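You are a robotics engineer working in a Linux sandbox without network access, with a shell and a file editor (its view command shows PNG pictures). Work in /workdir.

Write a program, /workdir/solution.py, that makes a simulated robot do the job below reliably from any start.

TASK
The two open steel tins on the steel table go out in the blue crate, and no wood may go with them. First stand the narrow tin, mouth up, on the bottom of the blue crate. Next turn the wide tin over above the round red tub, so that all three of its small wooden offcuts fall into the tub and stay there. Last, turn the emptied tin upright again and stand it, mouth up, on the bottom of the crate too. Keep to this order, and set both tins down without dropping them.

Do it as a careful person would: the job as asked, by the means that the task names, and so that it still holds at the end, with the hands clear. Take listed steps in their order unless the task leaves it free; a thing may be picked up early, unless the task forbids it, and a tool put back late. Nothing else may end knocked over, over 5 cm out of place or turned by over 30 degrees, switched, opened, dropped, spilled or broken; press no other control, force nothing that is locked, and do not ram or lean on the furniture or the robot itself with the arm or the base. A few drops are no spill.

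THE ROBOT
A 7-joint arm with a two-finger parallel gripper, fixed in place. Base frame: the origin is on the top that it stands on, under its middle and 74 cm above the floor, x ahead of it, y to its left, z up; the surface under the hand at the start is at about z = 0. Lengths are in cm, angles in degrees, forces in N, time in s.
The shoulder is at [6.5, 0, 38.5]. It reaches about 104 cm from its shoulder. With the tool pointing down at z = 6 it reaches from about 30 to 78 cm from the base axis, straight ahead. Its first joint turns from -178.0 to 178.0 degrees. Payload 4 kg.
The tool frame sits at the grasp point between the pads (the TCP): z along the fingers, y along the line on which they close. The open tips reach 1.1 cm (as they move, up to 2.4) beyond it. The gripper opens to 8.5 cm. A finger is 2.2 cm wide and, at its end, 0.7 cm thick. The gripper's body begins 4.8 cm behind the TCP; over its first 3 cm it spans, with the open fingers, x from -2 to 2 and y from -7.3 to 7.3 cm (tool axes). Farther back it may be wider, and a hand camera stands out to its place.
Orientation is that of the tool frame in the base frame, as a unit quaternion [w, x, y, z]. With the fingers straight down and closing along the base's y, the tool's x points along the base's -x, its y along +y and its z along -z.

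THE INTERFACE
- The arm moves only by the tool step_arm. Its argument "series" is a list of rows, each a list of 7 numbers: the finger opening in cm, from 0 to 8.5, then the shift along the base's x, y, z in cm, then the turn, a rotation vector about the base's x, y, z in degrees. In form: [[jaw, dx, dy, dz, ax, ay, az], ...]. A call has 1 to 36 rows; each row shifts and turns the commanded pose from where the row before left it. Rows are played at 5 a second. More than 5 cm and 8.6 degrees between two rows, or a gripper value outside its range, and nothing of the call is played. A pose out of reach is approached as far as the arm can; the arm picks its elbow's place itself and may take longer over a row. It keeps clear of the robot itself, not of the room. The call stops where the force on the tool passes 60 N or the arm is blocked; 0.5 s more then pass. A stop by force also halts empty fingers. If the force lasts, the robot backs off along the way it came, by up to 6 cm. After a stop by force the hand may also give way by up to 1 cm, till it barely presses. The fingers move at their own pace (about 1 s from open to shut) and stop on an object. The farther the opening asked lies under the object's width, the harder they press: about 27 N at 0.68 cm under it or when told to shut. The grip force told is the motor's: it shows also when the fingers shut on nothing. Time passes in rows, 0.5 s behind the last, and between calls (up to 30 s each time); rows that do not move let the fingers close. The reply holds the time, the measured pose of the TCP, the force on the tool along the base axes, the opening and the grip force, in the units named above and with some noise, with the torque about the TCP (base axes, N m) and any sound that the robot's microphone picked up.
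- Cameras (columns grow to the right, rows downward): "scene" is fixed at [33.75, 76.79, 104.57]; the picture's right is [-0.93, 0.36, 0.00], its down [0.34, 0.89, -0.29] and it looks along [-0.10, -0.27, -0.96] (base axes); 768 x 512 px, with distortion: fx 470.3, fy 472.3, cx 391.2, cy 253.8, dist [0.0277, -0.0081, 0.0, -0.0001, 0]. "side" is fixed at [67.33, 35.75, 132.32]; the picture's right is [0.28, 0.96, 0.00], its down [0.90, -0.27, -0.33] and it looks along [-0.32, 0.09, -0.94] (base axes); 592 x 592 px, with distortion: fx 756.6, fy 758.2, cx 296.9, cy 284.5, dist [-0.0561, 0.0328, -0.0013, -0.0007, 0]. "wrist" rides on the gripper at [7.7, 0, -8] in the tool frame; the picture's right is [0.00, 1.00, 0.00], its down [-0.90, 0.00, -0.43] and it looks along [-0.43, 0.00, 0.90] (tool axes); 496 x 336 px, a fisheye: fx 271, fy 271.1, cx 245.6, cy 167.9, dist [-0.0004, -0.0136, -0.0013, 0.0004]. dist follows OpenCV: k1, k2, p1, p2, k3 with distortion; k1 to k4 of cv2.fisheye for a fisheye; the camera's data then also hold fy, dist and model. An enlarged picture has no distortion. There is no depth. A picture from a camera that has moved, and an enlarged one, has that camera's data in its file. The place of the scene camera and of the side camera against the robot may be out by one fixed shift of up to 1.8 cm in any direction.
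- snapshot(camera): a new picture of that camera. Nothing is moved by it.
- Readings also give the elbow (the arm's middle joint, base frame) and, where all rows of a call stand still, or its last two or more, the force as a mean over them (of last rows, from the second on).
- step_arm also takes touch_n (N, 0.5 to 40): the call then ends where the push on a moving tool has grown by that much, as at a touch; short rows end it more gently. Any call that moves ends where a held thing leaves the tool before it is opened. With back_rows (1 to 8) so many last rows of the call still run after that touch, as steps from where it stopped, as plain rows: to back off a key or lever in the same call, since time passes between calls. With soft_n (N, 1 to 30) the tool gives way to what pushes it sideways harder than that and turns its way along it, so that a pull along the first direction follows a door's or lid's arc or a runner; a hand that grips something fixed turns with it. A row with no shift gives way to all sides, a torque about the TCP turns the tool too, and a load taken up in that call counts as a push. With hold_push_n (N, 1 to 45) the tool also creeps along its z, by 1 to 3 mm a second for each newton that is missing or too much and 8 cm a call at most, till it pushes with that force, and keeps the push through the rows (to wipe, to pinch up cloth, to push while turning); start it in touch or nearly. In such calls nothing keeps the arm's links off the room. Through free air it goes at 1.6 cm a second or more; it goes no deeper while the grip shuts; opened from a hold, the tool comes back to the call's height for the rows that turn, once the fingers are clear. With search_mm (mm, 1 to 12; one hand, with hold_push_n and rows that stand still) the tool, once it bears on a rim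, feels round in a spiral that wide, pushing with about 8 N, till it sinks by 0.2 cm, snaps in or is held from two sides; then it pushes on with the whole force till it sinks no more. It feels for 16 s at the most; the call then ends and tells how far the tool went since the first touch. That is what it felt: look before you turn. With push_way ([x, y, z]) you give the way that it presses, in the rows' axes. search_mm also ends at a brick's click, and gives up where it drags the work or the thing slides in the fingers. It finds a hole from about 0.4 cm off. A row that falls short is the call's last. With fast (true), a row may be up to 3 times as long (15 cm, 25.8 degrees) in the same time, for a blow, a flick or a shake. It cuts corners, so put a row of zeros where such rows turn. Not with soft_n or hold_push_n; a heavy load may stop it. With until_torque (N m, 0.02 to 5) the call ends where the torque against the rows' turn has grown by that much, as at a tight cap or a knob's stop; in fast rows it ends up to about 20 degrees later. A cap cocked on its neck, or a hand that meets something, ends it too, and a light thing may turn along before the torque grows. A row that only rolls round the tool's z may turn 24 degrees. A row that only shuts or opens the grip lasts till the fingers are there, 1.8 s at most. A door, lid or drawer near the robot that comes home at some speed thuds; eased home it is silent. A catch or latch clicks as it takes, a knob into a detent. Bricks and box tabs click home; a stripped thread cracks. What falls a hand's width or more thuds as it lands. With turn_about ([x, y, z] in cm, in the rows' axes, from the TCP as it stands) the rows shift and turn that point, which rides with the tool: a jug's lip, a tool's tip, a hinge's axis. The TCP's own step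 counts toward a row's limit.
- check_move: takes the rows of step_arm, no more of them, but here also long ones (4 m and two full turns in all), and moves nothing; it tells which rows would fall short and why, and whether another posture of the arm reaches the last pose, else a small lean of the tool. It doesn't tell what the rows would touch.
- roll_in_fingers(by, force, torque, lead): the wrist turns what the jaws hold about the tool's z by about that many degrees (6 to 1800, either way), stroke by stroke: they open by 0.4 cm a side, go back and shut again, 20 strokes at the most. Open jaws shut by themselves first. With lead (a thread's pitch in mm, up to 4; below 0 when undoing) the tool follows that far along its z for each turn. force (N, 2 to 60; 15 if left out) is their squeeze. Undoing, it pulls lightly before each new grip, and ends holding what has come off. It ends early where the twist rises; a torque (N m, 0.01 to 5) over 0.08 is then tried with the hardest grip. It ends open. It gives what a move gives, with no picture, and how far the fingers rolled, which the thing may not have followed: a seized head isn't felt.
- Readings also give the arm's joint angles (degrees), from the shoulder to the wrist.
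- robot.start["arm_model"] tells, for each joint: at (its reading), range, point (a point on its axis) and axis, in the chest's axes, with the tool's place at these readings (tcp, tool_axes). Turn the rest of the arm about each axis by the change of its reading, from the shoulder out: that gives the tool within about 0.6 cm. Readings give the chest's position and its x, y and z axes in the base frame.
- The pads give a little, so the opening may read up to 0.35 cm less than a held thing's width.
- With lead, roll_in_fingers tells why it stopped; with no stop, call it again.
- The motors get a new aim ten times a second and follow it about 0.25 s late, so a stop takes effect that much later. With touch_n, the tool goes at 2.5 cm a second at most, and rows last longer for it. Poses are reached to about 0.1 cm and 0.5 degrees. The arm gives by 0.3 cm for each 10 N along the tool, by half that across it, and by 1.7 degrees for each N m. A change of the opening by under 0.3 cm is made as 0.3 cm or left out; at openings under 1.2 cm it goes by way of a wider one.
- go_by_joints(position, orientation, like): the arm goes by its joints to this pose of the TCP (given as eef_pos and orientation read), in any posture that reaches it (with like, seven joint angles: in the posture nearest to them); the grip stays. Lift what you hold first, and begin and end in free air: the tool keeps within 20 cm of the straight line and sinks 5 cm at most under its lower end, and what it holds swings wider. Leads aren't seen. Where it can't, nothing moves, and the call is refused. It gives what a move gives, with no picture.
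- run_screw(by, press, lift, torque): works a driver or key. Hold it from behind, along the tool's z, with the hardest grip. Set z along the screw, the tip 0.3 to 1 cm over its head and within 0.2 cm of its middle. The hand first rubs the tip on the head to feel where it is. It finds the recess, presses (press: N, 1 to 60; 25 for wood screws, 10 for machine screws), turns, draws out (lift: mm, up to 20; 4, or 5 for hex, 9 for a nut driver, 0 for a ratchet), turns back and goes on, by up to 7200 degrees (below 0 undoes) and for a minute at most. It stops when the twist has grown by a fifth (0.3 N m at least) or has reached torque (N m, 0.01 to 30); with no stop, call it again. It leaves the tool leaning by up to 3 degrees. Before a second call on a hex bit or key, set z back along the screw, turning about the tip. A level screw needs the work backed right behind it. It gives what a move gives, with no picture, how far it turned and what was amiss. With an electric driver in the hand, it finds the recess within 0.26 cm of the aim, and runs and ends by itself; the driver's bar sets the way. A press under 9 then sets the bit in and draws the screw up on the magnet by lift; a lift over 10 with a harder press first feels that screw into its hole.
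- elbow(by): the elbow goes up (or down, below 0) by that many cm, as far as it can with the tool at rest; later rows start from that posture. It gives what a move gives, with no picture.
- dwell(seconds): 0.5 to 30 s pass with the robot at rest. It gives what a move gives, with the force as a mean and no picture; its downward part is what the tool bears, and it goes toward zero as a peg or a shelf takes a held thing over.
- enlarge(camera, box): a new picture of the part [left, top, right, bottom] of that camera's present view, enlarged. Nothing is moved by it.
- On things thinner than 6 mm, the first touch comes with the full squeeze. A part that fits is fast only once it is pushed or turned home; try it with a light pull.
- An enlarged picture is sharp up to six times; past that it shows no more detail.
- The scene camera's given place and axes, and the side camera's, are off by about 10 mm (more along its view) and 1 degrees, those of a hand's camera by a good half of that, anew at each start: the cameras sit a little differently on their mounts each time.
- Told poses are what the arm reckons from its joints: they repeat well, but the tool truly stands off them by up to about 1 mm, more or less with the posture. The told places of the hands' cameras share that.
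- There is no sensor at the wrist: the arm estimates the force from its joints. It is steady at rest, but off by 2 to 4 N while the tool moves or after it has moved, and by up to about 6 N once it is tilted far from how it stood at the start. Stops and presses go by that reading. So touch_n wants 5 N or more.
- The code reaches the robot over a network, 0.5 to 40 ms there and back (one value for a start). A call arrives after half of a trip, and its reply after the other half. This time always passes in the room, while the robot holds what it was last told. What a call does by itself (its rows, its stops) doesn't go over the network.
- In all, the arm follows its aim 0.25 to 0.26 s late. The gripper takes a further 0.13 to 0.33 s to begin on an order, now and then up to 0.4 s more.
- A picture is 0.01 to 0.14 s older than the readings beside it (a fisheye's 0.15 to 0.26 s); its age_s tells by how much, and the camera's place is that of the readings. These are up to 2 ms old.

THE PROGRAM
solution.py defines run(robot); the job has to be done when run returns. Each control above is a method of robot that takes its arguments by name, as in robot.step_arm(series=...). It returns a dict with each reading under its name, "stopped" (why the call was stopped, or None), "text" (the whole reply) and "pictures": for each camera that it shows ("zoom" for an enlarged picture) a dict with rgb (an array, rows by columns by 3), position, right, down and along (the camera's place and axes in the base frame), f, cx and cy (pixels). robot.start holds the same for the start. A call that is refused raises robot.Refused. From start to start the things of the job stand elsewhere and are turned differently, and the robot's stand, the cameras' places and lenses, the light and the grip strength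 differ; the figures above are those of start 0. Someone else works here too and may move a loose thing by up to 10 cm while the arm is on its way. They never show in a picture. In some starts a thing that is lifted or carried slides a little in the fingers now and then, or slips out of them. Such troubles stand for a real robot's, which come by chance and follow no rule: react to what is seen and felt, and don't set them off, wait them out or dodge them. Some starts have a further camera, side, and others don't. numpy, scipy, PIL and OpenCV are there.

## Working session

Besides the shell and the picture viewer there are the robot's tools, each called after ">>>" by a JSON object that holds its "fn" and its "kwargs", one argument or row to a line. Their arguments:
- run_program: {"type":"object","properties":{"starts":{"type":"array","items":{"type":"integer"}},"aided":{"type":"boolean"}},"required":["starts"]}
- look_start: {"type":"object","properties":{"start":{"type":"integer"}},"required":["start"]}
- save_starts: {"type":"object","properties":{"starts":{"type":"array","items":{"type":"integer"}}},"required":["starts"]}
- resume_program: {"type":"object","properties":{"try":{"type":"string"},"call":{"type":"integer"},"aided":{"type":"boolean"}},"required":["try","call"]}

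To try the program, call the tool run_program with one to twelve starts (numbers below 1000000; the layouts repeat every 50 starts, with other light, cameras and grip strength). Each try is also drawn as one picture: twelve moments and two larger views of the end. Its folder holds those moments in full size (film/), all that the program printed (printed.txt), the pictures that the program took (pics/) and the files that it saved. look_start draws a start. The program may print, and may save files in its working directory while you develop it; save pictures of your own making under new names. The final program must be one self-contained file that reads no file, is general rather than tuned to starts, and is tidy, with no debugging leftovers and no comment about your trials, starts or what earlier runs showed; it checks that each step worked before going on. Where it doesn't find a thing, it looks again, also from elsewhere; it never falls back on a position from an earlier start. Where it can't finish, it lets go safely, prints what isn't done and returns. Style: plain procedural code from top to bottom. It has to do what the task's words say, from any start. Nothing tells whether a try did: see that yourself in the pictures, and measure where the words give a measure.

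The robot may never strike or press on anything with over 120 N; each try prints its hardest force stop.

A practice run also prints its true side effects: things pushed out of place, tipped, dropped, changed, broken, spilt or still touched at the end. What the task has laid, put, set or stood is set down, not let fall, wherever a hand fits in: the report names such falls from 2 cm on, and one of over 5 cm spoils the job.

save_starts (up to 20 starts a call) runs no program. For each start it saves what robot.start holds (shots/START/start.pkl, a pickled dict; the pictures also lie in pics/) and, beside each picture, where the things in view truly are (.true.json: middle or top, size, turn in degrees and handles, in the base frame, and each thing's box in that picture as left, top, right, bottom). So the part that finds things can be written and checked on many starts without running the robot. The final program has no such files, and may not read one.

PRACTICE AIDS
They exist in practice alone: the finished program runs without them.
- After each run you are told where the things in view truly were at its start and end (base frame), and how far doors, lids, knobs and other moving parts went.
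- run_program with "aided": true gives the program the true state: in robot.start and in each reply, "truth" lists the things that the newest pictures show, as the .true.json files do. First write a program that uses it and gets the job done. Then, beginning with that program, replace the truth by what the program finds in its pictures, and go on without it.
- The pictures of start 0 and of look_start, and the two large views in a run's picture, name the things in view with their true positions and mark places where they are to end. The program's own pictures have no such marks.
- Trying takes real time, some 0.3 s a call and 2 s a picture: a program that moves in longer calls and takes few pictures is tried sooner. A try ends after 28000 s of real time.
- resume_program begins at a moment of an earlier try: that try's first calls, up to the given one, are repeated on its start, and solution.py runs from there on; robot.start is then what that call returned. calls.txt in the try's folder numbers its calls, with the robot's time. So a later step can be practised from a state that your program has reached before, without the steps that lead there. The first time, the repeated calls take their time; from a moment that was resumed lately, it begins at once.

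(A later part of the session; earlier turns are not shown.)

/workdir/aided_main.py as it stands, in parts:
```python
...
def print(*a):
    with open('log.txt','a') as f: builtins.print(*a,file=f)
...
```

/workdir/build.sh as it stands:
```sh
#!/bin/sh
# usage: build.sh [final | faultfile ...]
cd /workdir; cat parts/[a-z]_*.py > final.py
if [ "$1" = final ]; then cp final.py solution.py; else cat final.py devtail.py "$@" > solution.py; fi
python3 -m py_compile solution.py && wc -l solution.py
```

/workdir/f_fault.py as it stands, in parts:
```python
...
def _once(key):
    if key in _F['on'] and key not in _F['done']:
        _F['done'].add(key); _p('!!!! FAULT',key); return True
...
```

```bash
cd /workdir && cat parts/e_know.py parts/f_act.py
```

```text
# ---------------------------------------------------------------- keeping track of things

LEAST_SCORE = {"narrow": 0.5, "wide": 0.45, "tub": 0.4, "crate": 0.7}


def in_crate(world, pose):
    return "crate" in world and bool(np.all(np.abs(within(world["crate"], pose)[:2]) < CRATE_INSIDE))


def apart(name, a, b):
    """How far a thing has gone between two of its poses."""
    if name == "crate":
        return np.hypot(*(a - b)[:2]) + 0.35 * abs(wrap(2 * (a[2] - b[2])) / 2)
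    return np.hypot(*(a - b)[:2])


def believable(job, sighting):
    """Whether a match is good enough, has the thing's colour and lies where the thing can stand."""
    name, view, pose = sighting["name"], sighting["view"], sighting["pose"]
    if sighting["score"] < LEAST_SCORE[name] or sighting["seen"] < 0.4:
        return False
    if name == "crate":
        return True
    red, blue = inside(view, name, pose, "red"), inside(view, name, pose, "blue")
    if len(red) < 60 or box_distance(pose, *STAND_BOXES[0]) < 3:
        return False
    if name == "tub":
        return np.median(red) > 0.12
    others = [other for other in RADIUS if other in job["seen"] and other != name]
    clear = all(apart(name, pose, job["world"][other]) > RADIUS[name] + 1 for other in others)
    return clear and np.median(red) < 0.1 and np.median(blue) < 0.1 and (pose[2] > 0) == in_crate(job["world"], pose)


def starting_points(job, view, name):
    """Where to search a picture for a thing (pose, span, span of turn): round its last place, or else everywhere."""
    world = job["world"]
    if name == "crate" and name in world:
        return [(world[name], 12.0, 30.0)]
    if name == "crate":
        grid = level_grid([0, 0], 120.0, 1.0, HEIGHT["crate"] / 2)
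        blue = cv2.blur(np.float32(shown(view, "blue", grid) > 0.1), (31, 31))
        return [(grid[blue > 0.8 * blue.max()].mean(0) * [1, 1, 0], 15.0, 90.0)] if blue.max() > 0.2 else []
    feet = [0.0, CRATE_FLOOR] if name != "tub" and "crate" in world else [0.0]
    if name in world:
        return [(np.append(world[name][:2], foot), 13.0, 0.0) for foot in feet]
    return [(np.zeros(3), 110.0, 0.0)] + [(np.append(world["crate"][:2], foot), 22.0, 0.0) for foot in feet[1:]]


def sight(job, view, name):
    """The best believable match of a thing in one picture, or None."""
    known = job["world"].get(name)
    found = [s for start in starting_points(job, view, name) for s in candidates(view, name, *start)]
    found = [s for s in found if believable(job, s)]
    for sighting in found:
        stays = known is not None and apart(name, sighting["pose"], known) < 2
        sighting["close"] = name != "crate" and np.linalg.norm(sighting["pose"] - view["position"]) < 55
        sighting["trust"] = sighting["score"] + 0.4 * sighting["seen"] + 0.15 * stays + 0.4 * sighting["close"]
    return max(found, key=lambda sighting: sighting["trust"], default=None)


def look(job):
    """Looks with every camera and updates the places of the things; returns how far the farthest has moved."""
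    job["reading"] = job["robot"].dwell(seconds=0.5)
    P, R = tool_pose(job)
    held = [P + tin_edges(job["grip"], 0.4, 24) @ R.T] if job["grip"] else []
    job["views"] = [take_view(job, camera, robot_bodies(job, camera) + held) for camera in job["fix"]]
    job["seen"], job["sightings"], moved = {}, [], 0.0
    for name in THINGS:
        if job["grip"] and job["grip"]["tin"] == name:
            continue
        sightings = [s for s in (sight(job, view, name) for view in job["views"]) if s]
        if sightings:
            best = job["seen"][name] = max(sightings, key=lambda sighting: sighting["trust"])
            job["sightings"] += [s for s in sightings if apart(name, s["pose"], best["pose"]) < 9]
            agreeing = [s for s in sightings if apart(name, s["pose"], best["pose"]) < 2.5]
            pose = best["pose"] if best["close"] else fit(agreeing, best["pose"], free_part(name))
            shift = apart(name, pose, job["world"][name]) if name in job["world"] else np.inf
            if shift > (1.5 if name == "crate" else 0.8) or best["close"]:
                job["world"][name], moved = pose, max(moved, shift)
    return moved


def whole_patches(view, colour, level, least, most):
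    """Middles (x + iy) of the patches of a colour at the height of the panel's marks that are wholly in sight."""
    step = 0.3
    grid = level_grid(view["position"], 90.0, step, PANEL_MARKS_Z)
    _, _, stats, middles = cv2.connectedComponentsWithStats(np.uint8(~(shown(view, colour, grid) <= level)))
    area = stats[:, cv2.CC_STAT_AREA] * step ** 2
    return (middles[(area > least) & (area < most)] * step + grid[0, 0, :2]) @ [1, 1j]


def panel_matches(views):
    """Places of the control panel that fit two patches of some pictures, each with the support of all its marks."""
    patches = {"green": np.concatenate([whole_patches(view, "green", 0.12, 2.5, 9) for view in views]),
               "warm": np.concatenate([whole_patches(view, "warm", 0.22, 15, 60) for view in views])}
    for (colour_a, a, _), (colour_b, b, _) in itertools.combinations(PANEL_MARKS, 2):
        for p, q in itertools.product(patches[colour_a], patches[colour_b]):
            if abs(abs(q - p) - abs(b - a)) < 0.8:
                turn = np.exp(1j * np.angle((q - p) / (b - a)))
                origin = p - a * turn
                gaps = [np.abs(patches[colour] - origin - mark * turn).min(initial=leeway) / leeway
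                        for colour, mark, leeway in PANEL_MARKS]
                frame = np.array([origin.real, origin.imag, np.angle(turn, deg=True)])
                yield frame, (1 - np.square(gaps)) @ PANEL_WEIGHTS


def note_panel(job, views):
    """Notes the control panel's place from some pictures; tells whether that place is sure.

    The work area lies off the end where the row of keys begins, which settles the row's direction.
    """
    middle = np.mean([pose * [1, 1, 0] for name, pose in job["world"].items() if name in THINGS] or [0 * UP], 0)
    matches = [(frame, support) for frame, support in panel_matches(views) if within(frame, middle)[0] < -5]
    frame, support = max(matches, key=lambda match: match[1], default=(None, 0))
    if support > 2.5:
        job["world"]["panel"] = frame
    return support > 3.5


def with_sighting(sightings, new):
    """Adds a sighting to those kept for calibration.  Where the thing has been moved, its older ones go."""
    camera = new["view"]["camera"]
    before = [s for s in sightings if s["name"] == new["name"] and s["view"]["camera"] == camera]
    if before and apart(new["name"], before[-1]["pose"], new["pose"]) > (4.0 if camera == "wrist" else 1.5):
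        return [s for s in sightings if s["name"] != new["name"]] + [new]
    if before and camera != "wrist":
        return [s for s in sightings if s is not before[-1]] + [max(new, before[-1], key=lambda s: s["trust"])]
    return sightings + [new]


def calibrate(job, sightings):
    """Finds how each camera truly sits, from the outlines of the same things in many pictures.

    Returns whether the outlines agree.  Those that do not are left out, the worst first.
    """
    cameras = list(job["fix"])
    doubt = np.array([[0.6] * 6 if camera == "wrist" else [1.5, 1.5, 2.0, 1.0, 1.0, 1.0] for camera in cameras])
    poses = np.array([job["world"][name] for name in THINGS])
    free = np.array([free_part(name) for name in THINGS])

    def unpack(x):
        return dict(zip(cameras, x[12:].reshape(-1, 6))), dict(zip(THINGS, poses + free * x[:12].reshape(4, 3)))

    def misfits(x):
        fixes, places = unpack(x)
        return [misfit(s, fixes[s["view"]["camera"]], places[s["name"]]) for s in sightings]

    x, total = np.concatenate([np.zeros(12), *job["fix"].values()]), len(sightings)
    cost = lambda x: np.concatenate([*misfits(x), 0.01 * x[:12], 2 * x[12:] / doubt.ravel()])
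    while len(sightings) > 0.7 * total:
        x = least_squares(cost, x, loss="soft_l1", ftol=1e-4).x
        errors = [np.median(np.abs(m)) for m in misfits(x)]
        if max(errors) < 1.5:
            fixes, places = unpack(x)
            for camera in cameras:
                job["fix"][camera][:] = fixes[camera]
            job["world"].update(places)
            return True
        sightings = [s for s, error in zip(sightings, errors) if error < max(errors)]
    return False


def seat_in_hand(job, view, grip):
    """The grip with the tin where the picture shows it, if that is near its planned seat; else None."""
    P, R = tool_pose(job)
    foot = P + R @ grip["rim"] - UP * HEIGHT[grip["tin"]]
    found = [s for drop in np.arange(6) * 0.5 for s in candidates(view, grip["tin"], foot - drop * UP, 2.0, count=1)]
    best = max(found, key=lambda sighting: sighting["score"], default=None)
    if not best or best["score"] < 0.4:
        return None
    shift = refine(view, grip["tin"], best["pose"], np.ones(3))["pose"] - foot
    return dict(grip, rim=grip["rim"] + shift @ R) if np.linalg.norm(shift) < 3.5 else None


def look_in_hand(job):
    """Measures where the upright tin sits in the fingers, and on which side of them; returns the picture."""
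    job["reading"] = job["robot"].dwell(seconds=0.5)
    grip = job["grip"]
    view = take_view(job, "wrist", robot_bodies(job, "wrist") if grip["side"] else [])
    planned, mirrored = (make_grip(grip["tin"], side, grip["lean"]) for side in (grip["side"], -grip["side"]))
    job["grip"] = seat_in_hand(job, view, planned) or seat_in_hand(job, view, mirrored) or grip
    return view


def wood_in_tin(view, foot):
    """Whether some of what the wide tin's mouth shows is clearly warmer in colour than its steel."""
    warm = inside(view, "wide", foot, "warm")
    return len(warm) < 60 or np.mean(warm > np.percentile(warm, 10) + 0.07) > 0.015


def offcuts_in_tub(view, pose):
    """How many offcuts the pale patches in the tub make up, each patch by its area or by its separate cores."""
    step, radius = 0.1, RADIUS["tub"] - 1.0
    grid = level_grid(pose, radius, step, 2.0)
    pale = np.uint8((shown(view, "red", grid) < 0.12) & (np.linalg.norm((grid - pose)[..., :2], axis=-1) < radius))
    patches, labels = cv2.connectedComponents(pale)
    count = 0
    for label in range(1, patches):
        depth = cv2.distanceTransform(np.uint8(labels == label), cv2.DIST_L2, 5) * step
        cores = max(len(np.unique(cv2.connectedComponents(np.uint8(depth > least))[1][depth > least + 0.12]))
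                    for least in np.arange(0.4, 1.0, 0.05))
        count += max(cores, np.searchsorted(OFFCUT_AREAS, np.count_nonzero(depth) * step ** 2))
    return count



# ---------------------------------------------------------------- getting a view

def view_from_above(job, target, z=VIEW_Z, used=()):
    """Takes the empty hand to where its camera sees a point, if need be by way of the plain posture, and looks."""
    job["jaw"] = FREE_HAND["open"]
    for height in (z, max(z, VIEW_Z)):
        plans = extend(job, from_here(job), view_goals(target, height, FREE_HAND, used), FREE_HAND, False)
        if not plans:
            unwind(job)
        elif travel(job, plans[0]["P"], plans[0]["R"]):
            break
    look(job)


def top_of(job, name):
    return np.append(job["world"][name][:2], HEIGHT[name])


def search(job, names):
    """Looks over the whole work area, from one place after another, till the named things are found."""
    scene = job["robot"].start["pictures"]["scene"]
    middle = np.subtract(scene["position"], np.multiply(scene["along"], scene["position"][2] / scene["along"][2]))
    for turn, scale in ((0, 1.0), (-25, 0.8), (25, 0.8), (-20, 1.3), (20, 1.3), (0, 0.6)):
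        if any(name not in job["world"] for name in names):
            view_from_above(job, scale * spin(turn) @ middle, VIEW_Z + 10)
    missing = [name for name in names if name not in job["world"]]
    if missing:
        raise RuntimeError("found no upright " + " and no ".join(NAMES[name] for name in missing))


def find(job, name):
    """Gets a fresh sight of a thing: from here, from above its last place, or else anywhere."""
    lift(job, CARRY_Z)
    look(job)
    for z in (VIEW_Z, VIEW_Z - 5):
        if name not in job["seen"] and name in job["world"]:
            view_from_above(job, top_of(job, name), z, [heading_of(tool_pose(job)[1])])
    if name not in job["seen"]:
        job["world"].pop(name, None)
        search(job, [name])


def survey(job):
    """Finds all things and the control panel, looks at them from several sides and calibrates the cameras on them."""
    look(job)
    views = list(job["views"])
    note_panel(job, views)
    search(job, THINGS)
    middle, used = (top_of(job, "narrow") + top_of(job, "wide")) / 2, []
    for outward in (20, 0, 35):
        if note_panel(job, views):
            break
        view_from_above(job, middle + spin(bearing(middle)) @ [outward, 0, 0], OVERVIEW_Z, used)
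        views += job["views"]
        used.append(heading_of(tool_pose(job)[1]))
    for _ in range(3):
        sightings = list(job["sightings"])
        for name, z in (("crate", VIEW_Z), ("tub", VIEW_Z), ("tub", 15.0), ("wide", VIEW_Z), ("narrow", VIEW_Z)):
            view_from_above(job, top_of(job, name), z, [heading_of(tool_pose(job)[1])] if name == "tub" else [])
            views += [view for view in job["views"] if view["camera"] == "wrist"]
            for new in job["sightings"]:
                sightings = with_sighting(sightings, new)
        if calibrate(job, sightings):
            break
    note_panel(job, views)


# ---------------------------------------------------------------- handling a tin

def pick(job, tin):
    """Takes a tin up.  The hand stays empty where something has been moved or the grip fails."""
    job["reading"] = job["robot"].elbow(by=20)
    choice = plan_errand(job, tin)
    if not choice:
        unwind(job)
        choice = plan_errand(job, tin)
    if not choice:
        raise RuntimeError("the arm has no way to take the %s and do its errand" % NAMES[tin])
    grip, plan = choice
    heading = heading_of(plan["stages"][0][1][0])
    job["jaw"] = grip["open"]
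    P, R = upright_poses(grip, job["world"][tin], heading)
    if not travel(job, np.append(P[:2], CARRY_Z), R) or look(job) > 1.5:
        return
    P, R = upright_poses(grip, job["world"][tin], heading)
    if not move(job, P + 6.5 * UP, R) or look(job) > 1.5 or tin not in job["seen"]:
        return
    P, R = upright_poses(grip, job["world"][tin], heading)
    if not (move(job, P + 6 * UP, R) and move(job, P, R, step=0.4, touch_n=8)):
        return
    set_jaw(job, 0.0)
    job["grip"] = grip
    if holding(job):
        lift(job, P[2] + 4, step=1.0)
        if holding(job):
            look_in_hand(job)


def set_down(job, z):
    """Lowers the tin till it is felt to stand on a surface at height z, and lets go.

    A touch that comes too high is tried again harder; if it stays too high, the tin is kept in the hand.
    """
    grip, (P, R) = job["grip"], tool_pose(job)
    P = P - UP * (held_foot(job)[2] - z)
    move(job, P + 2.5 * UP, R, step=0.5, touch_n=12)
    for force, leeway in ((6, 0.7), (9, 1.0), (12, 1.8)):
        if not holding(job) or held_foot(job)[2] > z + 3.5:
            return
        move(job, P - 2.0 * UP, R, step=0.15, touch_n=force)
        if holding(job) and held_foot(job)[2] < z + leeway:
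            job["world"][grip["tin"]] = np.append(held_foot(job)[:2], z)
            job["grip"] = None
            set_jaw(job, grip["open"])
            lift(job, P[2] + 5, step=1.0)
            return


def put_back(job):
    """Stands the tin in the hand where it was taken from."""
    grip = job["grip"]
    plans = extend(job, from_here(job), pick_goals(job, grip), grip, True)
    if plans and travel(job, *(part[0] for part in plans[0]["stages"][0])):
        set_down(job, job["world"][grip["tin"]][2])


def approach(job):
    """Carries the tin to the start of its next stage and returns that stage; None where things have changed."""
    plans = plan_carry(job, from_here(job), job["grip"])
    if not plans and lift(job, CARRY_Z):
        job["reading"] = job["robot"].elbow(by=20)
        plans = plan_carry(job, from_here(job), job["grip"])
    if not plans:
        return put_back(job)
    P, R = plans[0]["stages"][0]
    arrived = travel(job, P[0], R[0])
    if not holding(job):
        return None
    rim = job["grip"]["rim"]
    moved = look(job)
    look_in_hand(job)
    return (P, R) if arrived and max(moved, np.linalg.norm(job["grip"]["rim"] - rim)) < 1.0 else None


def look_past_tin(job):
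    """Steps back with the tin till the hand's camera has the tub in view; tells whether the tub is seen."""
    grip = job["grip"]
    plans = extend(job, from_here(job), view_goals(top_of(job, "tub"), CARRY_Z, grip), grip, True)
    plans = plan_carry(job, plans, grip) or plans
    if plans:
        travel(job, *(part[0] for part in plans[0]["stages"][0]))
    look(job)
    return "tub" in job["seen"]


def pour(job):
    """Turns the wide tin over above the tub and upright again, and sees whether it is empty."""
    stage = approach(job)
    if stage and "tub" not in job["seen"]:
        stage = look_past_tin(job) and holding(job) and approach(job)
    if not stage:
        return
    P, R = stage
    tub, half, full = job["world"]["tub"], len(P) // 4, len(P) // 2 + 1
    going = play(job, P[:half], R[:half])
    if going:
        look(job)
        going = apart("tub", job["world"]["tub"], tub) < 1.2 and play(job, P[half:full], R[half:full])
    if not holding(job):
        return
    job["reading"] = job["robot"].dwell(seconds=1.0)
    back = full + np.argmin(np.linalg.norm(R[full:] - tool_pose(job)[1], axis=(1, 2)))
    play(job, P[back:], R[back:])
    if holding(job):
        view = look_in_hand(job)
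        job["poured"] = not wood_in_tin(view, held_foot(job))


def place(job):
    """Stands the tin on the crate's bottom."""
    if approach(job):
        set_down(job, CRATE_FLOOR)
        lift(job, CARRY_Z)


def deliver(job, tin):
    """Does a tin's errand step by step, until the tin is seen standing in the crate."""
    job["stood"].discard(tin)
    for _ in range(25):
        if not holding(job):
            find(job, tin)
            if in_crate(job["world"], job["world"][tin]) and (tin == "narrow" or job["poured"]):
                job["stood"].add(tin)
                return
            pick(job, tin)
        elif tin == "wide" and not job["poured"]:
            pour(job)
        else:
            place(job)
    raise RuntimeError("too many attempts with the %s have failed" % NAMES[tin])


def count_offcuts(job):
    """Counts the offcuts in the tub, from a second side too if some are hidden."""
    for _ in range(2):
        if job["offcuts"] < 3:
            find(job, "tub")
            view_from_above(job, top_of(job, "tub"), 20.0, [heading_of(tool_pose(job)[1])] if job["offcuts"] else [])
            if "tub" in job["seen"]:
                job["offcuts"] = max(job["offcuts"], offcuts_in_tub(job["seen"]["tub"]["view"], job["world"]["tub"]))


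def let_go(job):
    """Stands a tin that is still in the hand back where it was, or else on what lies under it, and clears the hand."""
    if holding(job):
        put_back(job)
    if job["grip"]:
        P, R = tool_pose(job)
        move(job, P - UP * held_foot(job)[2], R, step=0.4, touch_n=8)
        set_jaw(job, job["grip"]["open"])
        job["grip"] = None
    lift(job, VIEW_Z)


def report(job):
    """Prints what is not done."""
    undone = ["the %s does not stand in the crate" % NAMES[tin] for tin in TINS if tin not in job["stood"]]
    if not job["poured"]:
        undone.append("the wide tin is not emptied")
    elif job["offcuts"] < 3:
        undone.append("only %d of the 3 offcuts were seen in the tub" % job["offcuts"])
    print("Not done: " + "; ".join(undone) + "." if undone else "Done.")


def do_job(job):
    """The whole job, in its order; steps that are done already are only checked."""
    survey(job)
    deliver(job, "narrow")
    deliver(job, "wide")
    count_offcuts(job)
    view_from_above(job, top_of(job, "crate"))
    for tin in TINS:        # a last check, which mends what has been undone meanwhile
        deliver(job, tin)


def run(robot):
    job = {"robot": robot, "reading": robot.start, "arm": read_arm(robot.start), "jaw": FREE_HAND["open"],
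           "fix": {camera: np.zeros(6) for camera in robot.start["pictures"]},
           "world": {}, "seen": {}, "shunned": [], "grip": None, "stood": set(), "poured": False, "offcuts": 0}
    for _ in range(2):
        try:
            do_job(job)
            break
        except (RuntimeError, robot.Refused) as reason:
            print("Breaking off:", reason)
            let_go(job)
    report(job)
```

```bash
cd /workdir && python3 - <<'E'
p='parts/e_know.py'
s=open(p).read().rstrip('\n')+'\n\n'
open(p,'w').write(s)
E
head -c 100 parts/f_act.py | cat -A | head -3; cat devtail.py; cat f_fault.py; cat faults.txt; cat f_noside.py; cat summ.py; ls runs | tail
```

```text
$
# ---------------------------------------------------------------- getting a view$
$


# ======== development wrapper (not part of the final program)
import pickle as _pk, builtins as _bi, time as _tm, traceback as _tb
_LOG=[]; _J={}; _depth=[0]
def _p(*a):
    with open('log.txt','a') as f: _bi.print(' '*_depth[0],*a,file=f)
_NM={'screw tin':'narrow','offcut tin':'wide','red kit tub':'tub'}
def _truth():
    w={}
    for r in [_J['start']]+[e[2] for e in _LOG]:
        for t in r.get('truth') or []:
            if t['name'] in _NM: w[_NM[t['name']]]=np.array(t['centre'][:2]+[t['foot_top_z'][0]])
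            if t['name']=='good crate': w['crate']=np.array(t['top'][:2]+[t['yaw']])
    return w
class _Rec:
    def __init__(s,r): s.r=r; s.start=r.start; s.Refused=r.Refused; _J['start']=dict(r.start)
    def __getattr__(s,n):
        def f(**k):
            r=getattr(s.r,n)(**k); _LOG.append((n,k,dict(r)))
            if n not in('snapshot','dwell','check_move'):
                t=r['text']; i=t.find('heard')
                _p('>%d %s t%.0f n%d'%(len(_LOG),n[:5],r['time_s'],len(k.get('series',[]))),np.round(r['eef_pos'],1),np.round(r['joint angles']).astype(int),'F',np.round(r['ft_force']).astype(int),'o',r['opening'],('STOP '+r['stopped'][:90]) if r['stopped'] else '',t[i:i+30] if i>=0 else '')
            return r
        return f
def _wrap(n,after=None):
    f=globals()[n]
    def g(*a,**k):
        if not after: _p(n,*[x for x in a if isinstance(x,str)]); _depth[0]+=1
        t=_tm.process_time()
        try: r=f(*a,**k)
        finally:
            if not after: _depth[0]-=1
        if after: _p(n,'%.1fs'%(_tm.process_time()-t),after(r,*a))
        return r
    globals()[n]=g
def _seen(r,job):
    w=_truth(); o='moved %.1f'%r
    for n,s in job['seen'].items():
        d=job['world'][n]-w[n] if n in w else job['world'][n]
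        if n=='crate' and n in w: d[2]=wrap(2*d[2])/2
        o+=' | %s %s %.2f/%.1f %s'%(n[:2],s['view']['camera'][:2],s['score'],s['seen'],np.round(d,1).tolist())
    return o
for _n in('survey','find','search','pick','pour','place','set_down','let_go','count_offcuts','unwind','look_past_tin'):
    if _n in globals(): _wrap(_n)
_wrap('look',_seen)
_wrap('calibrate',lambda r,job,s:'%s n%d %s'%(r,len(s),{c:np.round(f,1).tolist() for c,f in job['fix'].items()}))
_wrap('note_panel',lambda r,job,v:(r,job['world'].get('panel')))
_wrap('look_in_hand',lambda r,job:'%s wood %s'%(np.round(job['grip']['axes'].T@job['grip']['rim'],2),job['grip']['tin']=='wide' and wood_in_tin(r,held_foot(job))))
_wrap('plan_errand',lambda r,job,tin:r and 'lean %.0f open %.1f slack %.1f'%(np.degrees(np.arccos(-r[0]['axes'][2,2])),r[0]['open'],r[1]['slack']))
_wrap('offcuts_in_tub',lambda r,*a:r)
import copy as _cp
_SH=[]; _tv=take_view
def take_view(job,camera,bodies):
    v=_tv(job,camera,bodies)
    import sys as _s
    _SH.append(dict(n=len(_LOG),camera=camera,picture=_LOG[-1][2]['pictures'][camera],with_tin=_s._getframe(1).f_code.co_name!='look_in_hand',truth=_truth(),reading={k:job['reading'][k] for k in('eef_pos','orientation','opening','joint angles')},**_cp.deepcopy({k:job[k] for k in('world','grip','poured')})))
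    _J['job']=job
    return v
#FAULTS
_run=run
def run(robot):
    np.set_printoptions(suppress=True,linewidth=200,precision=2)
    try: _run(_Rec(robot))
    finally: _pk.dump(dict(start=_J['start'],log=_LOG,shots=_SH,fix=_J['job']['fix']),open('log.pkl','wb'))
# ---- development only: injected faults, chosen in turn from /workdir/faults.txt
import os as _os
_F={}
def _once(key):
    if key in _F['on'] and key not in _F['done']:
        _F['done'].add(key); _p('!!!! FAULT',key); return True
def _shift(job,name,d,turn=0):
    w=job['world'][name].copy(); w[:2]+=d
    if name=='crate': w[2]+=turn
    job['world'][name]=w
def _drop(job):
    g=job['grip']; o=min(8.5,g['open'])
    job['robot'].step_arm(series=[[o,0,0,0,0,0,0]]*4)
    job['reading']=dict(job['robot'].step_arm(series=[[0.0,0,0,0,0,0,0]]*5),stopped='the held thing left the tool')
_lift=lift
def lift(job,z,step=3.0):
    g=job['grip']
    if g and step==1.0:
        for h in (1,2,3,5,8):
            if _once('slip%d_%s'%(h,g['tin'])):
                P,R=tool_pose(job); move(job,P+h*UP,R,1.0); _drop(job); return False
    return _lift(job,z,step)
_pe=plan_errand
def plan_errand(job,tin):
    if _once('early_'+tin): _shift(job,tin,[6,-7])
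    return _pe(job,tin)
_mv=move
def move(job,P,R,step=3.0,**o):
    import sys; fr=sys._getframe(1)
    if fr.f_code.co_name=='pick' and o.get('touch_n'):
        tin=fr.f_locals['tin']
        for k,d in (('late2_',2.0),('late4_',4.0),('late9_',9.0)):
            if _once(k+tin):
                s=d*R[:,1]*[1,1,0]; _shift(job,tin,s[:2]); _mv(job,tool_pose(job)[0]+s,R); P=P+s
    return _mv(job,P,R,step,**o)
_pl=place
def place(job):
    if _once('crate_'+job['grip']['tin']): _shift(job,'crate',[7,-6],10)
    return _pl(job)
_po=pour
def pour(job):
    if _once('tub'): _shift(job,'tub',[-6,7])
    if _once('giveup'): raise RuntimeError('injected')
    return _po(job)
_sd=set_down
def set_down(job,z):
    if _once('wall_'+job['grip']['tin']):
        P,R=tool_pose(job); c=job['world']['crate']; l=within(c,held_foot(job)); s=np.array([0,np.sign(l[1])*13.5-l[1],0])@spin(c[2]).T
        _shift(job,'crate',s[:2]); _mv(job,P+s,R)
    return _sd(job,z)
_run3=run
def run(robot):
    k=_os.getcwd()
    import re
    m=re.search(r'start(\d+)',k)
    table=dict(l.split(':') for l in open('/workdir/faults.txt').read().split('\n') if l)
    on=table.get(m.group(1) if m else '',table.get('*','')).split()
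    _F.update(on=on,done=set())
    if 'noside' in on: robot.start['pictures'].pop('side',None)
    _run3(robot)
163:late9_wide
90017:noside
90020:noside
90023:noside
90027:noside
*:
_run2=run
def run(robot):
    robot.start['pictures'].pop('side',None); _run2(robot)
import pickle,json,glob,os,numpy as np
for i in sorted(int(os.path.basename(d)) for d in glob.glob('shots/*')):
    s=pickle.load(open(f'shots/{i}/start.pkl','rb'))
    T={}
    for f in glob.glob(f'shots/{i}/pics/*.true.json'):
        for t in json.load(open(f))['things']:
            T.setdefault(t['name'],t)
    def g(n):
        t=T.get(n)
        if not t: return 'none'
        c=t.get('centre',t.get('top'))
        return '(%5.1f %5.1f r%3.0f)'%(c[0],c[1],np.hypot(c[0],c[1]))
    print('%2d'%i,len(s['pictures']),'N',g('screw tin'),'W',g('offcut tin'),'T',g('red kit tub'),'C',g('good crate'),T['good crate']['yaw'], T['screw tin']['size'],T['offcut tin']['size'],[n for n in T if n not in('screw tin','offcut tin','red kit tub','good crate','blue crate','beech offcut')])
026_start7048
027_start7048
031_start1089
031_start1139
031_start1150
031_start1198
031_start1398
031_start1448
031_start1498
031_start7048
```

```bash
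cd /workdir && cat >> f_fault.py <<'E'
_play=play
def play(job,P,R,**o):
    import sys; fr=sys._getframe(1)
    g=job['grip']
    if fr.f_code.co_name=='travel' and g and len(P)>6:
        key='stall_'+g['tin']+('2' if job['poured'] else '')
        if _once(key):
            n=int(len(P)*0.8); _play(job,P[:n],R[:n],**o); return False
    return _play(job,P,R,**o)
E
cat > faults.txt <<'E'
1610:stall_narrow stall_wide stall_wide2
1648:stall_narrow stall_wide stall_wide2
1639:stall_narrow stall_wide stall_wide2
1650:stall_narrow stall_wide stall_wide2
1623:slip3_wide tub crate_wide noside
*:
E
./build.sh f_fault.py
```

```text
1354 solution.py
```

>>> {"fn": "run_program", "kwargs": {
  "starts": [1610,1648,1639,1650,1623]
}}

```text
start 1610: the program ran to its end; ended at 231 s after 180 calls; force stops 0; side effects: none; picture: runs/032_start1610/film.png
truly, at the start (base frame, cm): screw tin middle [70.2, 46.8, 4.5], turned 47.0 degrees; good crate top [44.0, 42.0, 1.2], turned 0.0 degrees; offcut tin middle [86.6, 23.8, 3.8], turned -171.0 degrees; red kit tub middle [44.8, 1.5, 2.5], turned 117.0 degrees; beech offcut middle [86.8, 26.0, 1.1], turned -171.0 degrees; beech offcut middle [86.6, 23.8, 1.1], turned -171.0 degrees; beech offcut middle [86.4, 21.6, 1.1], turned -171.0 degrees; short beech rail middle [16.1, 31.8, 0.9], turned 88.0 degrees; blue crate middle [44.0, 42.0, 8.5], turned 0.0 degrees; short beech rail middle [7.9, 30.9, 0.9], turned 90.0 degrees; short beech rail middle [-0.3, 32.0, 0.9], turned 89.0 degrees
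truly, at the end (base frame, cm): screw tin middle [32.7, 48.7, 5.7], turned 73.0 degrees; good crate top [44.0, 42.0, 1.2], turned 0.0 degrees; offcut tin middle [48.3, 47.1, 5.0], turned -98.0 degrees; red kit tub middle [44.8, 1.4, 2.5], turned 117.0 degrees; beech offcut middle [45.5, -1.6, 1.1], turned 3.0 degrees; beech offcut middle [47.6, 2.1, 1.1], turned -96.0 degrees; beech offcut middle [43.0, 0.5, 1.1], turned -156.0 degrees; blue crate middle [44.0, 42.0, 8.5], turned 0.0 degrees; short beech rail middle [16.1, 31.8, 0.9], turned 88.0 degrees
truly, parts that move: lane A step key slides from 0 (shut) to 5 (open) mm: -0 at the start, -0 to -0 on the way, -0 at the end; lane B step key slides from 0 (shut) to 5 (open) mm: -0 at the start, -0 to -0 on the way, -0 at the end; main switch turns from 0 (shut) to 90 (open) degrees: 90 at the start, 90 to 90 on the way, 90 at the end; lane C step key slides from 0 (shut) to 5 (open) mm: -0 at the start, -0 to -0 on the way, -0 at the end; mode switch turns from 0 (shut) to 60 (open) degrees: 0 at the start, 0 to 0 on the way, 0 at the end; walking beam slides from 0 (shut) to 67 (open) mm: 0 at the start, 0 to 0 on the way, 0 at the end; beam lift slides from 0 (shut) to 61 (open) mm: -0 at the start, -0 to -0 on the way, -0 at the end; lane D step key slides from 0 (shut) to 5 (open) mm: -0 at the start, -0 to -0 on the way, -0 at the end
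Done.

start 1648: the program ran to its end; ended at 217 s after 175 calls; force stops 0; side effects: none; picture: runs/032_start1648/film.png
truly, at the start (base frame, cm): screw tin middle [49.5, 41.7, 4.5], turned 71.0 degrees; good crate top [42.0, 86.0, 1.2], turned -90.0 degrees; offcut tin middle [17.8, 75.4, 3.8], turned -81.0 degrees; red kit tub middle [0.5, 65.5, 2.5], turned 135.0 degrees; beech offcut middle [15.7, 75.6, 1.1], turned -81.0 degrees; beech offcut middle [17.8, 75.4, 1.1], turned -81.0 degrees; beech offcut middle [20.0, 75.2, 1.1], turned -81.0 degrees
truly, at the end (base frame, cm): screw tin middle [50.0, 83.2, 5.7], turned 166.0 degrees; offcut tin middle [41.9, 80.2, 5.0], turned -57.0 degrees; red kit tub middle [0.9, 65.2, 2.5], turned 135.0 degrees; beech offcut middle [1.6, 64.8, 1.3], turned 144.0 degrees; beech offcut middle [2.8, 68.0, 1.1], turned -32.0 degrees; beech offcut middle [-2.7, 63.5, 2.5], turned -31.0 degrees; blue crate middle [42.0, 86.0, 8.5], turned -90.0 degrees
truly, parts that move: lane A step key slides from 0 (shut) to 5 (open) mm: -0 at the start, -0 to -0 on the way, -0 at the end; lane B step key slides from 0 (shut) to 5 (open) mm: -0 at the start, -0 to -0 on the way, -0 at the end; main switch turns from 0 (shut) to 90 (open) degrees: 90 at the start, 90 to 90 on the way, 90 at the end; lane C step key slides from 0 (shut) to 5 (open) mm: -0 at the start, -0 to -0 on the way, -0 at the end; lane D step key slides from 0 (shut) to 5 (open) mm: -0 at the start, -0 to -0 on the way, -0 at the end; mode switch turns from 0 (shut) to 60 (open) degrees: 0 at the start, 0 to 0 on the way, 0 at the end; reset key slides from 0 (shut) to 5 (open) mm: -0 at the start, -0 to -0 on the way, -0 at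 the end; beam lift slides from 0 (shut) to 61 (open) mm: -0 at the start, -0 to -0 on the way, -0 at the end
Done.

start 1639: the program ran to its end; ended at 223 s after 170 calls; force stops 0; side effects: none; picture: runs/032_start1639/film.png
truly, at the start (base frame, cm): screw tin middle [35.2, 32.8, 4.5], turned -59.0 degrees; good crate top [35.2, 80.2, 1.2], turned -5.0 degrees; offcut tin middle [39.0, 49.4, 3.8], turned 63.0 degrees; red kit tub middle [2.8, 54.0, 2.5], turned 111.0 degrees; beech offcut middle [40.7, 48.0, 1.1], turned 63.0 degrees; beech offcut middle [39.0, 49.4, 1.1], turned 63.0 degrees; beech offcut middle [37.4, 50.8, 1.1], turned 63.0 degrees
truly, at the end (base frame, cm): screw tin middle [27.1, 86.1, 5.7], turned 84.0 degrees; good crate top [35.2, 80.2, 1.2], turned -5.0 degrees; offcut tin middle [44.0, 85.1, 5.0], turned 59.0 degrees; red kit tub middle [3.2, 54.0, 2.5], turned 111.0 degrees; beech offcut middle [5.4, 55.1, 1.3], turned 112.0 degrees; beech offcut middle [3.9, 52.5, 2.0], turned 36.0 degrees; beech offcut middle [0.6, 56.1, 1.1], turned 45.0 degrees; blue crate middle [35.2, 80.2, 8.5], turned -5.0 degrees; short beech rail middle [31.8, 103.9, 0.9], turned -2.0 degrees
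truly, parts that move: lane A step key slides from 0 (shut) to 5 (open) mm: -0 at the start, -0 to -0 on the way, -0 at the end; main switch turns from 0 (shut) to 90 (open) degrees: 90 at the start, 90 to 90 on the way, 90 at the end; lane B step key slides from 0 (shut) to 5 (open) mm: -0 at the start, -0 to -0 on the way, -0 at the end; lane C step key slides from 0 (shut) to 5 (open) mm: -0 at the start, -0 to -0 on the way, -0 at the end; mode switch turns from 0 (shut) to 60 (open) degrees: 0 at the start, 0 to 0 on the way, 0 at the end; lane D step key slides from 0 (shut) to 5 (open) mm: -0 at the start, -0 to -0 on the way, -0 at the end; reset key slides from 0 (shut) to 5 (open) mm: -0 at the start, -0 to -0 on the way, -0 at the end; side conveyor step key slides from 0 (shut) to 5 (open) mm: -0 at the start, -0 to -0 on the way, -0 at the end
Done.

start 1650: the program ran to its end; ended at 222 s after 170 calls; force stops 0; side effects: none; picture: runs/032_start1650/film.png
truly, at the start (base frame, cm): screw tin middle [49.9, 43.4, 4.5], turned 12.0 degrees; good crate top [34.8, 75.0, 1.2], turned -116.0 degrees; offcut tin middle [26.7, 39.6, 3.8], turned 148.0 degrees; red kit tub middle [1.6, 62.1, 2.5], turned -158.0 degrees; beech offcut middle [28.2, 41.1, 1.1], turned 148.0 degrees; beech offcut middle [26.7, 39.6, 1.1], turned 148.0 degrees; beech offcut middle [25.2, 38.1, 1.1], turned 148.0 degrees
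truly, at the end (base frame, cm): screw tin middle [28.8, 70.5, 5.7], turned 144.0 degrees; good crate top [34.8, 75.0, 1.2], turned -116.0 degrees; offcut tin middle [41.6, 83.0, 5.0], turned -10.0 degrees; red kit tub middle [1.6, 62.1, 2.5], turned -158.0 degrees; beech offcut middle [2.1, 58.5, 1.3], turned -172.0 degrees; beech offcut middle [0.4, 61.5, 1.1], turned -108.0 degrees; beech offcut middle [2.8, 65.0, 1.3], turned 144.0 degrees; blue crate middle [34.8, 75.0, 8.5], turned -116.0 degrees
truly, parts that move: lane A step key slides from 0 (shut) to 5 (open) mm: -0 at the start, -0 to -0 on the way, -0 at the end; lane B step key slides from 0 (shut) to 5 (open) mm: -0 at the start, -0 to -0 on the way, -0 at the end; main switch turns from 0 (shut) to 90 (open) degrees: 90 at the start, 90 to 90 on the way, 90 at the end; lane C step key slides from 0 (shut) to 5 (open) mm: -0 at the start, -0 to -0 on the way, -0 at the end; mode switch turns from 0 (shut) to 60 (open) degrees: 0 at the start, 0 to 0 on the way, 0 at the end; lane D step key slides from 0 (shut) to 5 (open) mm: -0 at the start, -0 to -0 on the way, -0 at the end; reset key slides from 0 (shut) to 5 (open) mm: -0 at the start, -0 to -0 on the way, -0 at the end; side conveyor step key slides from 0 (shut) to 5 (open) mm: -0 at the start, -0 to -0 on the way, -0 at the end
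Done.

start 1623: the program ran to its end; ended at 253 s after 179 calls; force stops 0; side effects: none; picture: runs/032_start1623/film.png
truly, at the start (base frame, cm): screw tin middle [83.5, 40.0, 4.5], turned -154.0 degrees; good crate top [44.0, 42.0, 1.2], turned 0.0 degrees; offcut tin middle [85.3, 19.5, 3.8], turned -80.0 degrees; red kit tub middle [63.2, 12.9, 2.5], turned -64.0 degrees; beech offcut middle [83.1, 19.6, 1.1], turned -80.0 degrees; beech offcut middle [85.3, 19.5, 1.1], turned -80.0 degrees; beech offcut middle [87.5, 19.4, 1.1], turned -80.0 degrees; blue crate middle [44.0, 42.0, 8.5], turned 0.0 degrees; short beech rail middle [16.1, 31.8, 0.9], turned 88.0 degrees; short beech rail middle [7.9, 30.9, 0.9], turned 90.0 degrees
truly, at the end (base frame, cm): screw tin middle [32.5, 45.2, 5.7], turned -21.0 degrees; good crate top [44.0, 42.0, 1.2], turned 0.0 degrees; offcut tin middle [48.0, 47.2, 5.0], turned -46.0 degrees; red kit tub middle [63.2, 12.4, 2.5], turned -64.0 degrees; beech offcut middle [63.9, 9.4, 1.3], turned 177.0 degrees; beech offcut middle [66.5, 12.0, 1.1], turned 81.0 degrees; beech offcut middle [63.0, 13.5, 2.4], turned 171.0 degrees; blue crate middle [44.0, 42.0, 8.5], turned 0.0 degrees; short beech rail middle [16.1, 31.8, 0.9], turned 88.0 degrees
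truly, parts that move: lane A step key slides from 0 (shut) to 5 (open) mm: -0 at the start, -0 to -0 on the way, -0 at the end; lane B step key slides from 0 (shut) to 5 (open) mm: -0 at the start, -0 to -0 on the way, -0 at the end; main switch turns from 0 (shut) to 90 (open) degrees: 90 at the start, 90 to 90 on the way, 90 at the end; lane C step key slides from 0 (shut) to 5 (open) mm: -0 at the start, -0 to -0 on the way, -0 at the end; mode switch turns from 0 (shut) to 60 (open) degrees: 0 at the start, 0 to 0 on the way, 0 at the end; lane D step key slides from 0 (shut) to 5 (open) mm: -0 at the start, -0 to -0 on the way, -0 at the end; reset key slides from 0 (shut) to 5 (open) mm: -0 at the start, -0 to -0 on the way, -0 at the end; walking beam slides from 0 (shut) to 67 (open) mm: 0 at the start, 0 to 0 on the way, 0 at the end
Done.
```

```bash
cd /workdir && for s in 1610 1648 1639 1650 1623; do echo == $s; grep -c FAULT runs/032_start$s/log.txt; grep -n "FAULT\|STOP\|heard" runs/032_start$s/log.txt | cut -c1-170; done; grep -n -A9 "FAULT stall_wide2" runs/032_start1648/log.txt | cut -c1-190
```

```text
== 1610
3
37:  !!!! FAULT stall_narrow
49:   >74 step_ t98 n30 [35.7 48.9 10.3] [ 10  68 -45 102 -19   9 100] F [ 0 -1  3] o 0.9 STOP stopped in row 21: the force on the tool changed by as much as was asked; t
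72:  !!!! FAULT stall_wide
83:  >128 step_ t163 n20 [48.6 -2.7 19.9] [-63  96 -32  85 -46  88 -10] F [-2 -4  4] o 0.66  heard: thud
88:  !!!! FAULT stall_wide2
100:   >151 step_ t205 n30 [43.8 46.   9. ] [  7  68 -44  99  17   8  58] F [-1 -2  1] o 0.66 STOP stopped in row 21: the force on the tool changed by as much as was aske
== 1648
3
36:  !!!! FAULT stall_narrow
48:   >70 step_ t93 n30 [47.  82.9 10.7] [ 57  84 -21  29  15  25   9] F [ 4  1 -1] o 0.76 STOP stopped in row 21: the force on the tool changed by as much as was asked; 
71:  !!!! FAULT stall_wide
82:  >124 step_ t153 n16 [ 6.  64.1 23.9] [  45  103  -44   95   74  -85 -126] F [ 2  6 -4] o 0.64  heard: thud
86:  !!!! FAULT stall_wide2
98:   >146 step_ t191 n31 [37.4 81.2  8.7] [ 63  79 -18  36  23  33  -5] F [ 2  1 -1] o 0.64 STOP stopped in row 20: the force on the tool changed by as much as was asked
== 1639
3
33:  !!!! FAULT stall_narrow
45:   >68 step_ t91 n31 [27.2 86.   7.9] [ 57  94 -70  26  44  39  43] F [1 0 0] o 6.79 STOP stopped in row 22: the force on the tool changed by as much as was asked; the
66:  !!!! FAULT stall_wide
82:  !!!! FAULT stall_wide2
94:   >140 step_ t193 n30 [39.5 84.9  9. ] [ 59  83 -17  33  -9  22  36] F [0 1 0] o 0.66 STOP stopped in row 24: the force on the tool changed by as much as was asked; t
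== 1650
3
33:  !!!! FAULT stall_narrow
45:   >68 step_ t88 n31 [28.9 70.5  8. ] [65 73 -6 41 -7 57 57] F [0 0 4] o 6.8 STOP stopped in row 19: the force on the tool changed by as much as was asked; the command
66:  !!!! FAULT stall_wide
83:  !!!! FAULT stall_wide2
95:   >141 step_ t198 n30 [37.7 85.7  9. ] [ 87  89  56  28 -39  33 -27] F [-2  0  5] o 0.72 STOP stopped in row 23: the force on the tool changed by as much as was asked
== 1623
3
43:   >55 step_ t83 n30 [32.6 45.2  7.9] [ 22  71 -40  77   7  54 109] F [2 0 2] o 6.8 STOP stopped in row 20: the force on the tool changed by as much as was asked; the 
61:  !!!! FAULT slip3_wide
81: !!!! FAULT tub
89:   >105 step_ t159 n31 [80.  20.7  7.7] [  0  77  -4  45 -44  52  98] F [0 2 0] o 0.63 STOP stopped in row 23: the force on the tool changed by as much as was asked; t
116: !!!! FAULT crate_wide
128:   >156 step_ t230 n31 [44.  45.2  8.7] [ 15  63 -27  91 -38  26 117] F [2 2 0] o 0.67 STOP stopped in row 22: the force on the tool changed by as much as was asked; 
86:  !!!! FAULT stall_wide2
87-  >129 step_ t167 n16 [28.4 77.6 30. ] [ 74  54 -10  51  24  45 -29] F [ 1  1 -2] o 0.64  
88-  >130 step_ t169 n8 [10.7 72.8 30.7] [ 78  42 -18  75  28  32 -25] F [ 3  1 -2] o 0.64  
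89-  look 0.7s moved 0.0 | cr sc 1.00/1.0 [42.1, 86.0, -90.4] | na si 0.77/1.0 [50.2, 83.3, 1.2]
90-  look_in_hand 0.1s [ 0.51 -4.61 -0.09] wood False
91- place
92-  >137 step_ t175 n12 [37.5 81.1 29.9] [ 64  67 -23  24  22  56  -1] F [ 1  1 -2] o 0.64  
93-  look 0.7s moved 0.0 | cr sc 1.00/0.8 [42.1, 86.0, -90.4] | tu si 0.82/1.0 [0.5, 65.5, 0.0] | na si 0.82/0.6 [50.2, 83.3, 1.2]
94-  look_in_hand 0.1s [ 0.39 -4.31  0.38] wood False
95-  set_down
```

View /workdir/runs/032_start1648/film.png

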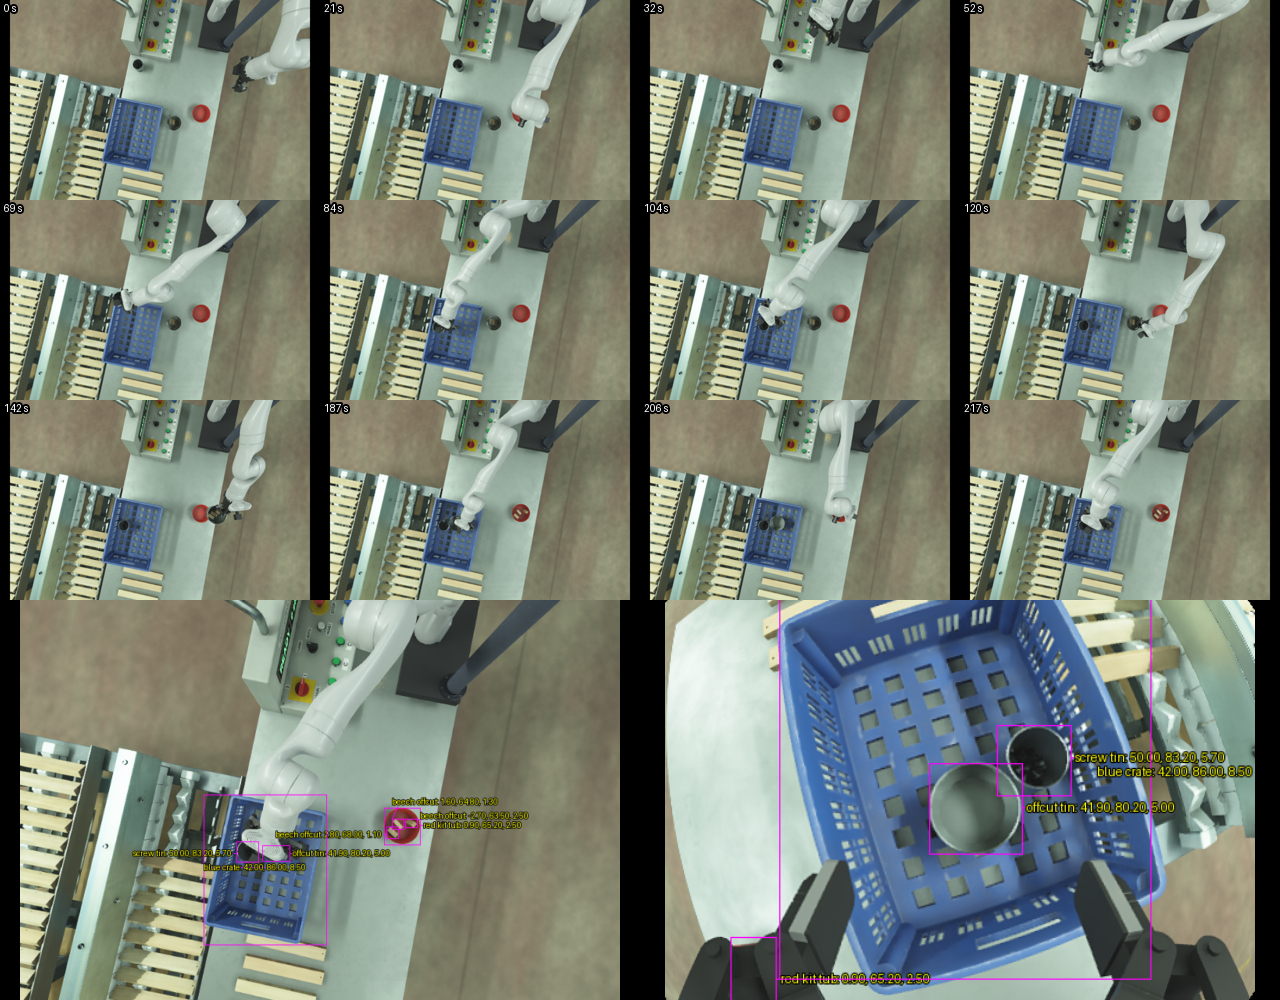

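```bash
cd /workdir && ./build.sh final && awk 'length>120{print FILENAME": "FNR}' solution.py; grep -nE "open\(|pickle|truth|import os|FAULT|print\(" solution.py; python3 -m pyflakes solution.py 2>&1 | head; python3 - <<'E'
import re,ast
s=open('/workdir/solution.py').read()
print('3+ blank runs:',[s[:m.start()].count('\n')+1 for m in re.finditer(r'\n\n\n\n',s)])
t=ast.parse(s)
names=[n.name for n in t.body if isinstance(n,ast.FunctionDef)]+[x.id for n in t.body if isinstance(n,ast.Assign) for x in n.targets if isinstance(x,ast.Name)]
print('unused:',[n for n in names if len(re.findall(r'\b'+n+r'\b',s))<2])
E
cp solution.py solution_v25.py; md5sum solution.py; ls runs | sed 's/.*start//' | sort -nu | tr '\n' ' '
```

```text
1220 solution.py
1195:    print("Not done: " + "; ".join(undone) + "." if undone else "Done.")
1218:            print("Breaking off:", reason)
python3.13: No module named pyflakes
3+ blank runs: []
unused: []
2d42f8ff2bbdb5b93be943a499160a77  solution.py
0 1 2 3 4 5 6 7 8 9 10 11 12 13 14 15 16 38 39 40 41 42 43 44 45 46 47 48 49 67 68 69 70 71 92 95 96 97 98 99 100 108 109 110 111 112 113 114 115 116 117 128 148 151 163 165 169 174 178 180 181 185 219 220 222 225 226 238 239 252 321 322 331 339 350 353 432 454 524 555 634 656 725 730 757 827 936 1031 1037 1089 1138 1139 1150 1198 1218 1398 1448 1498 1610 1623 1639 1648 1650 3149 3312 5029 7048 7533 20319 45623 52398 60429 71113 81235 90017 90018 90020 90021 90023 90027 90029 90032 90033 90034 90036 99926 
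```

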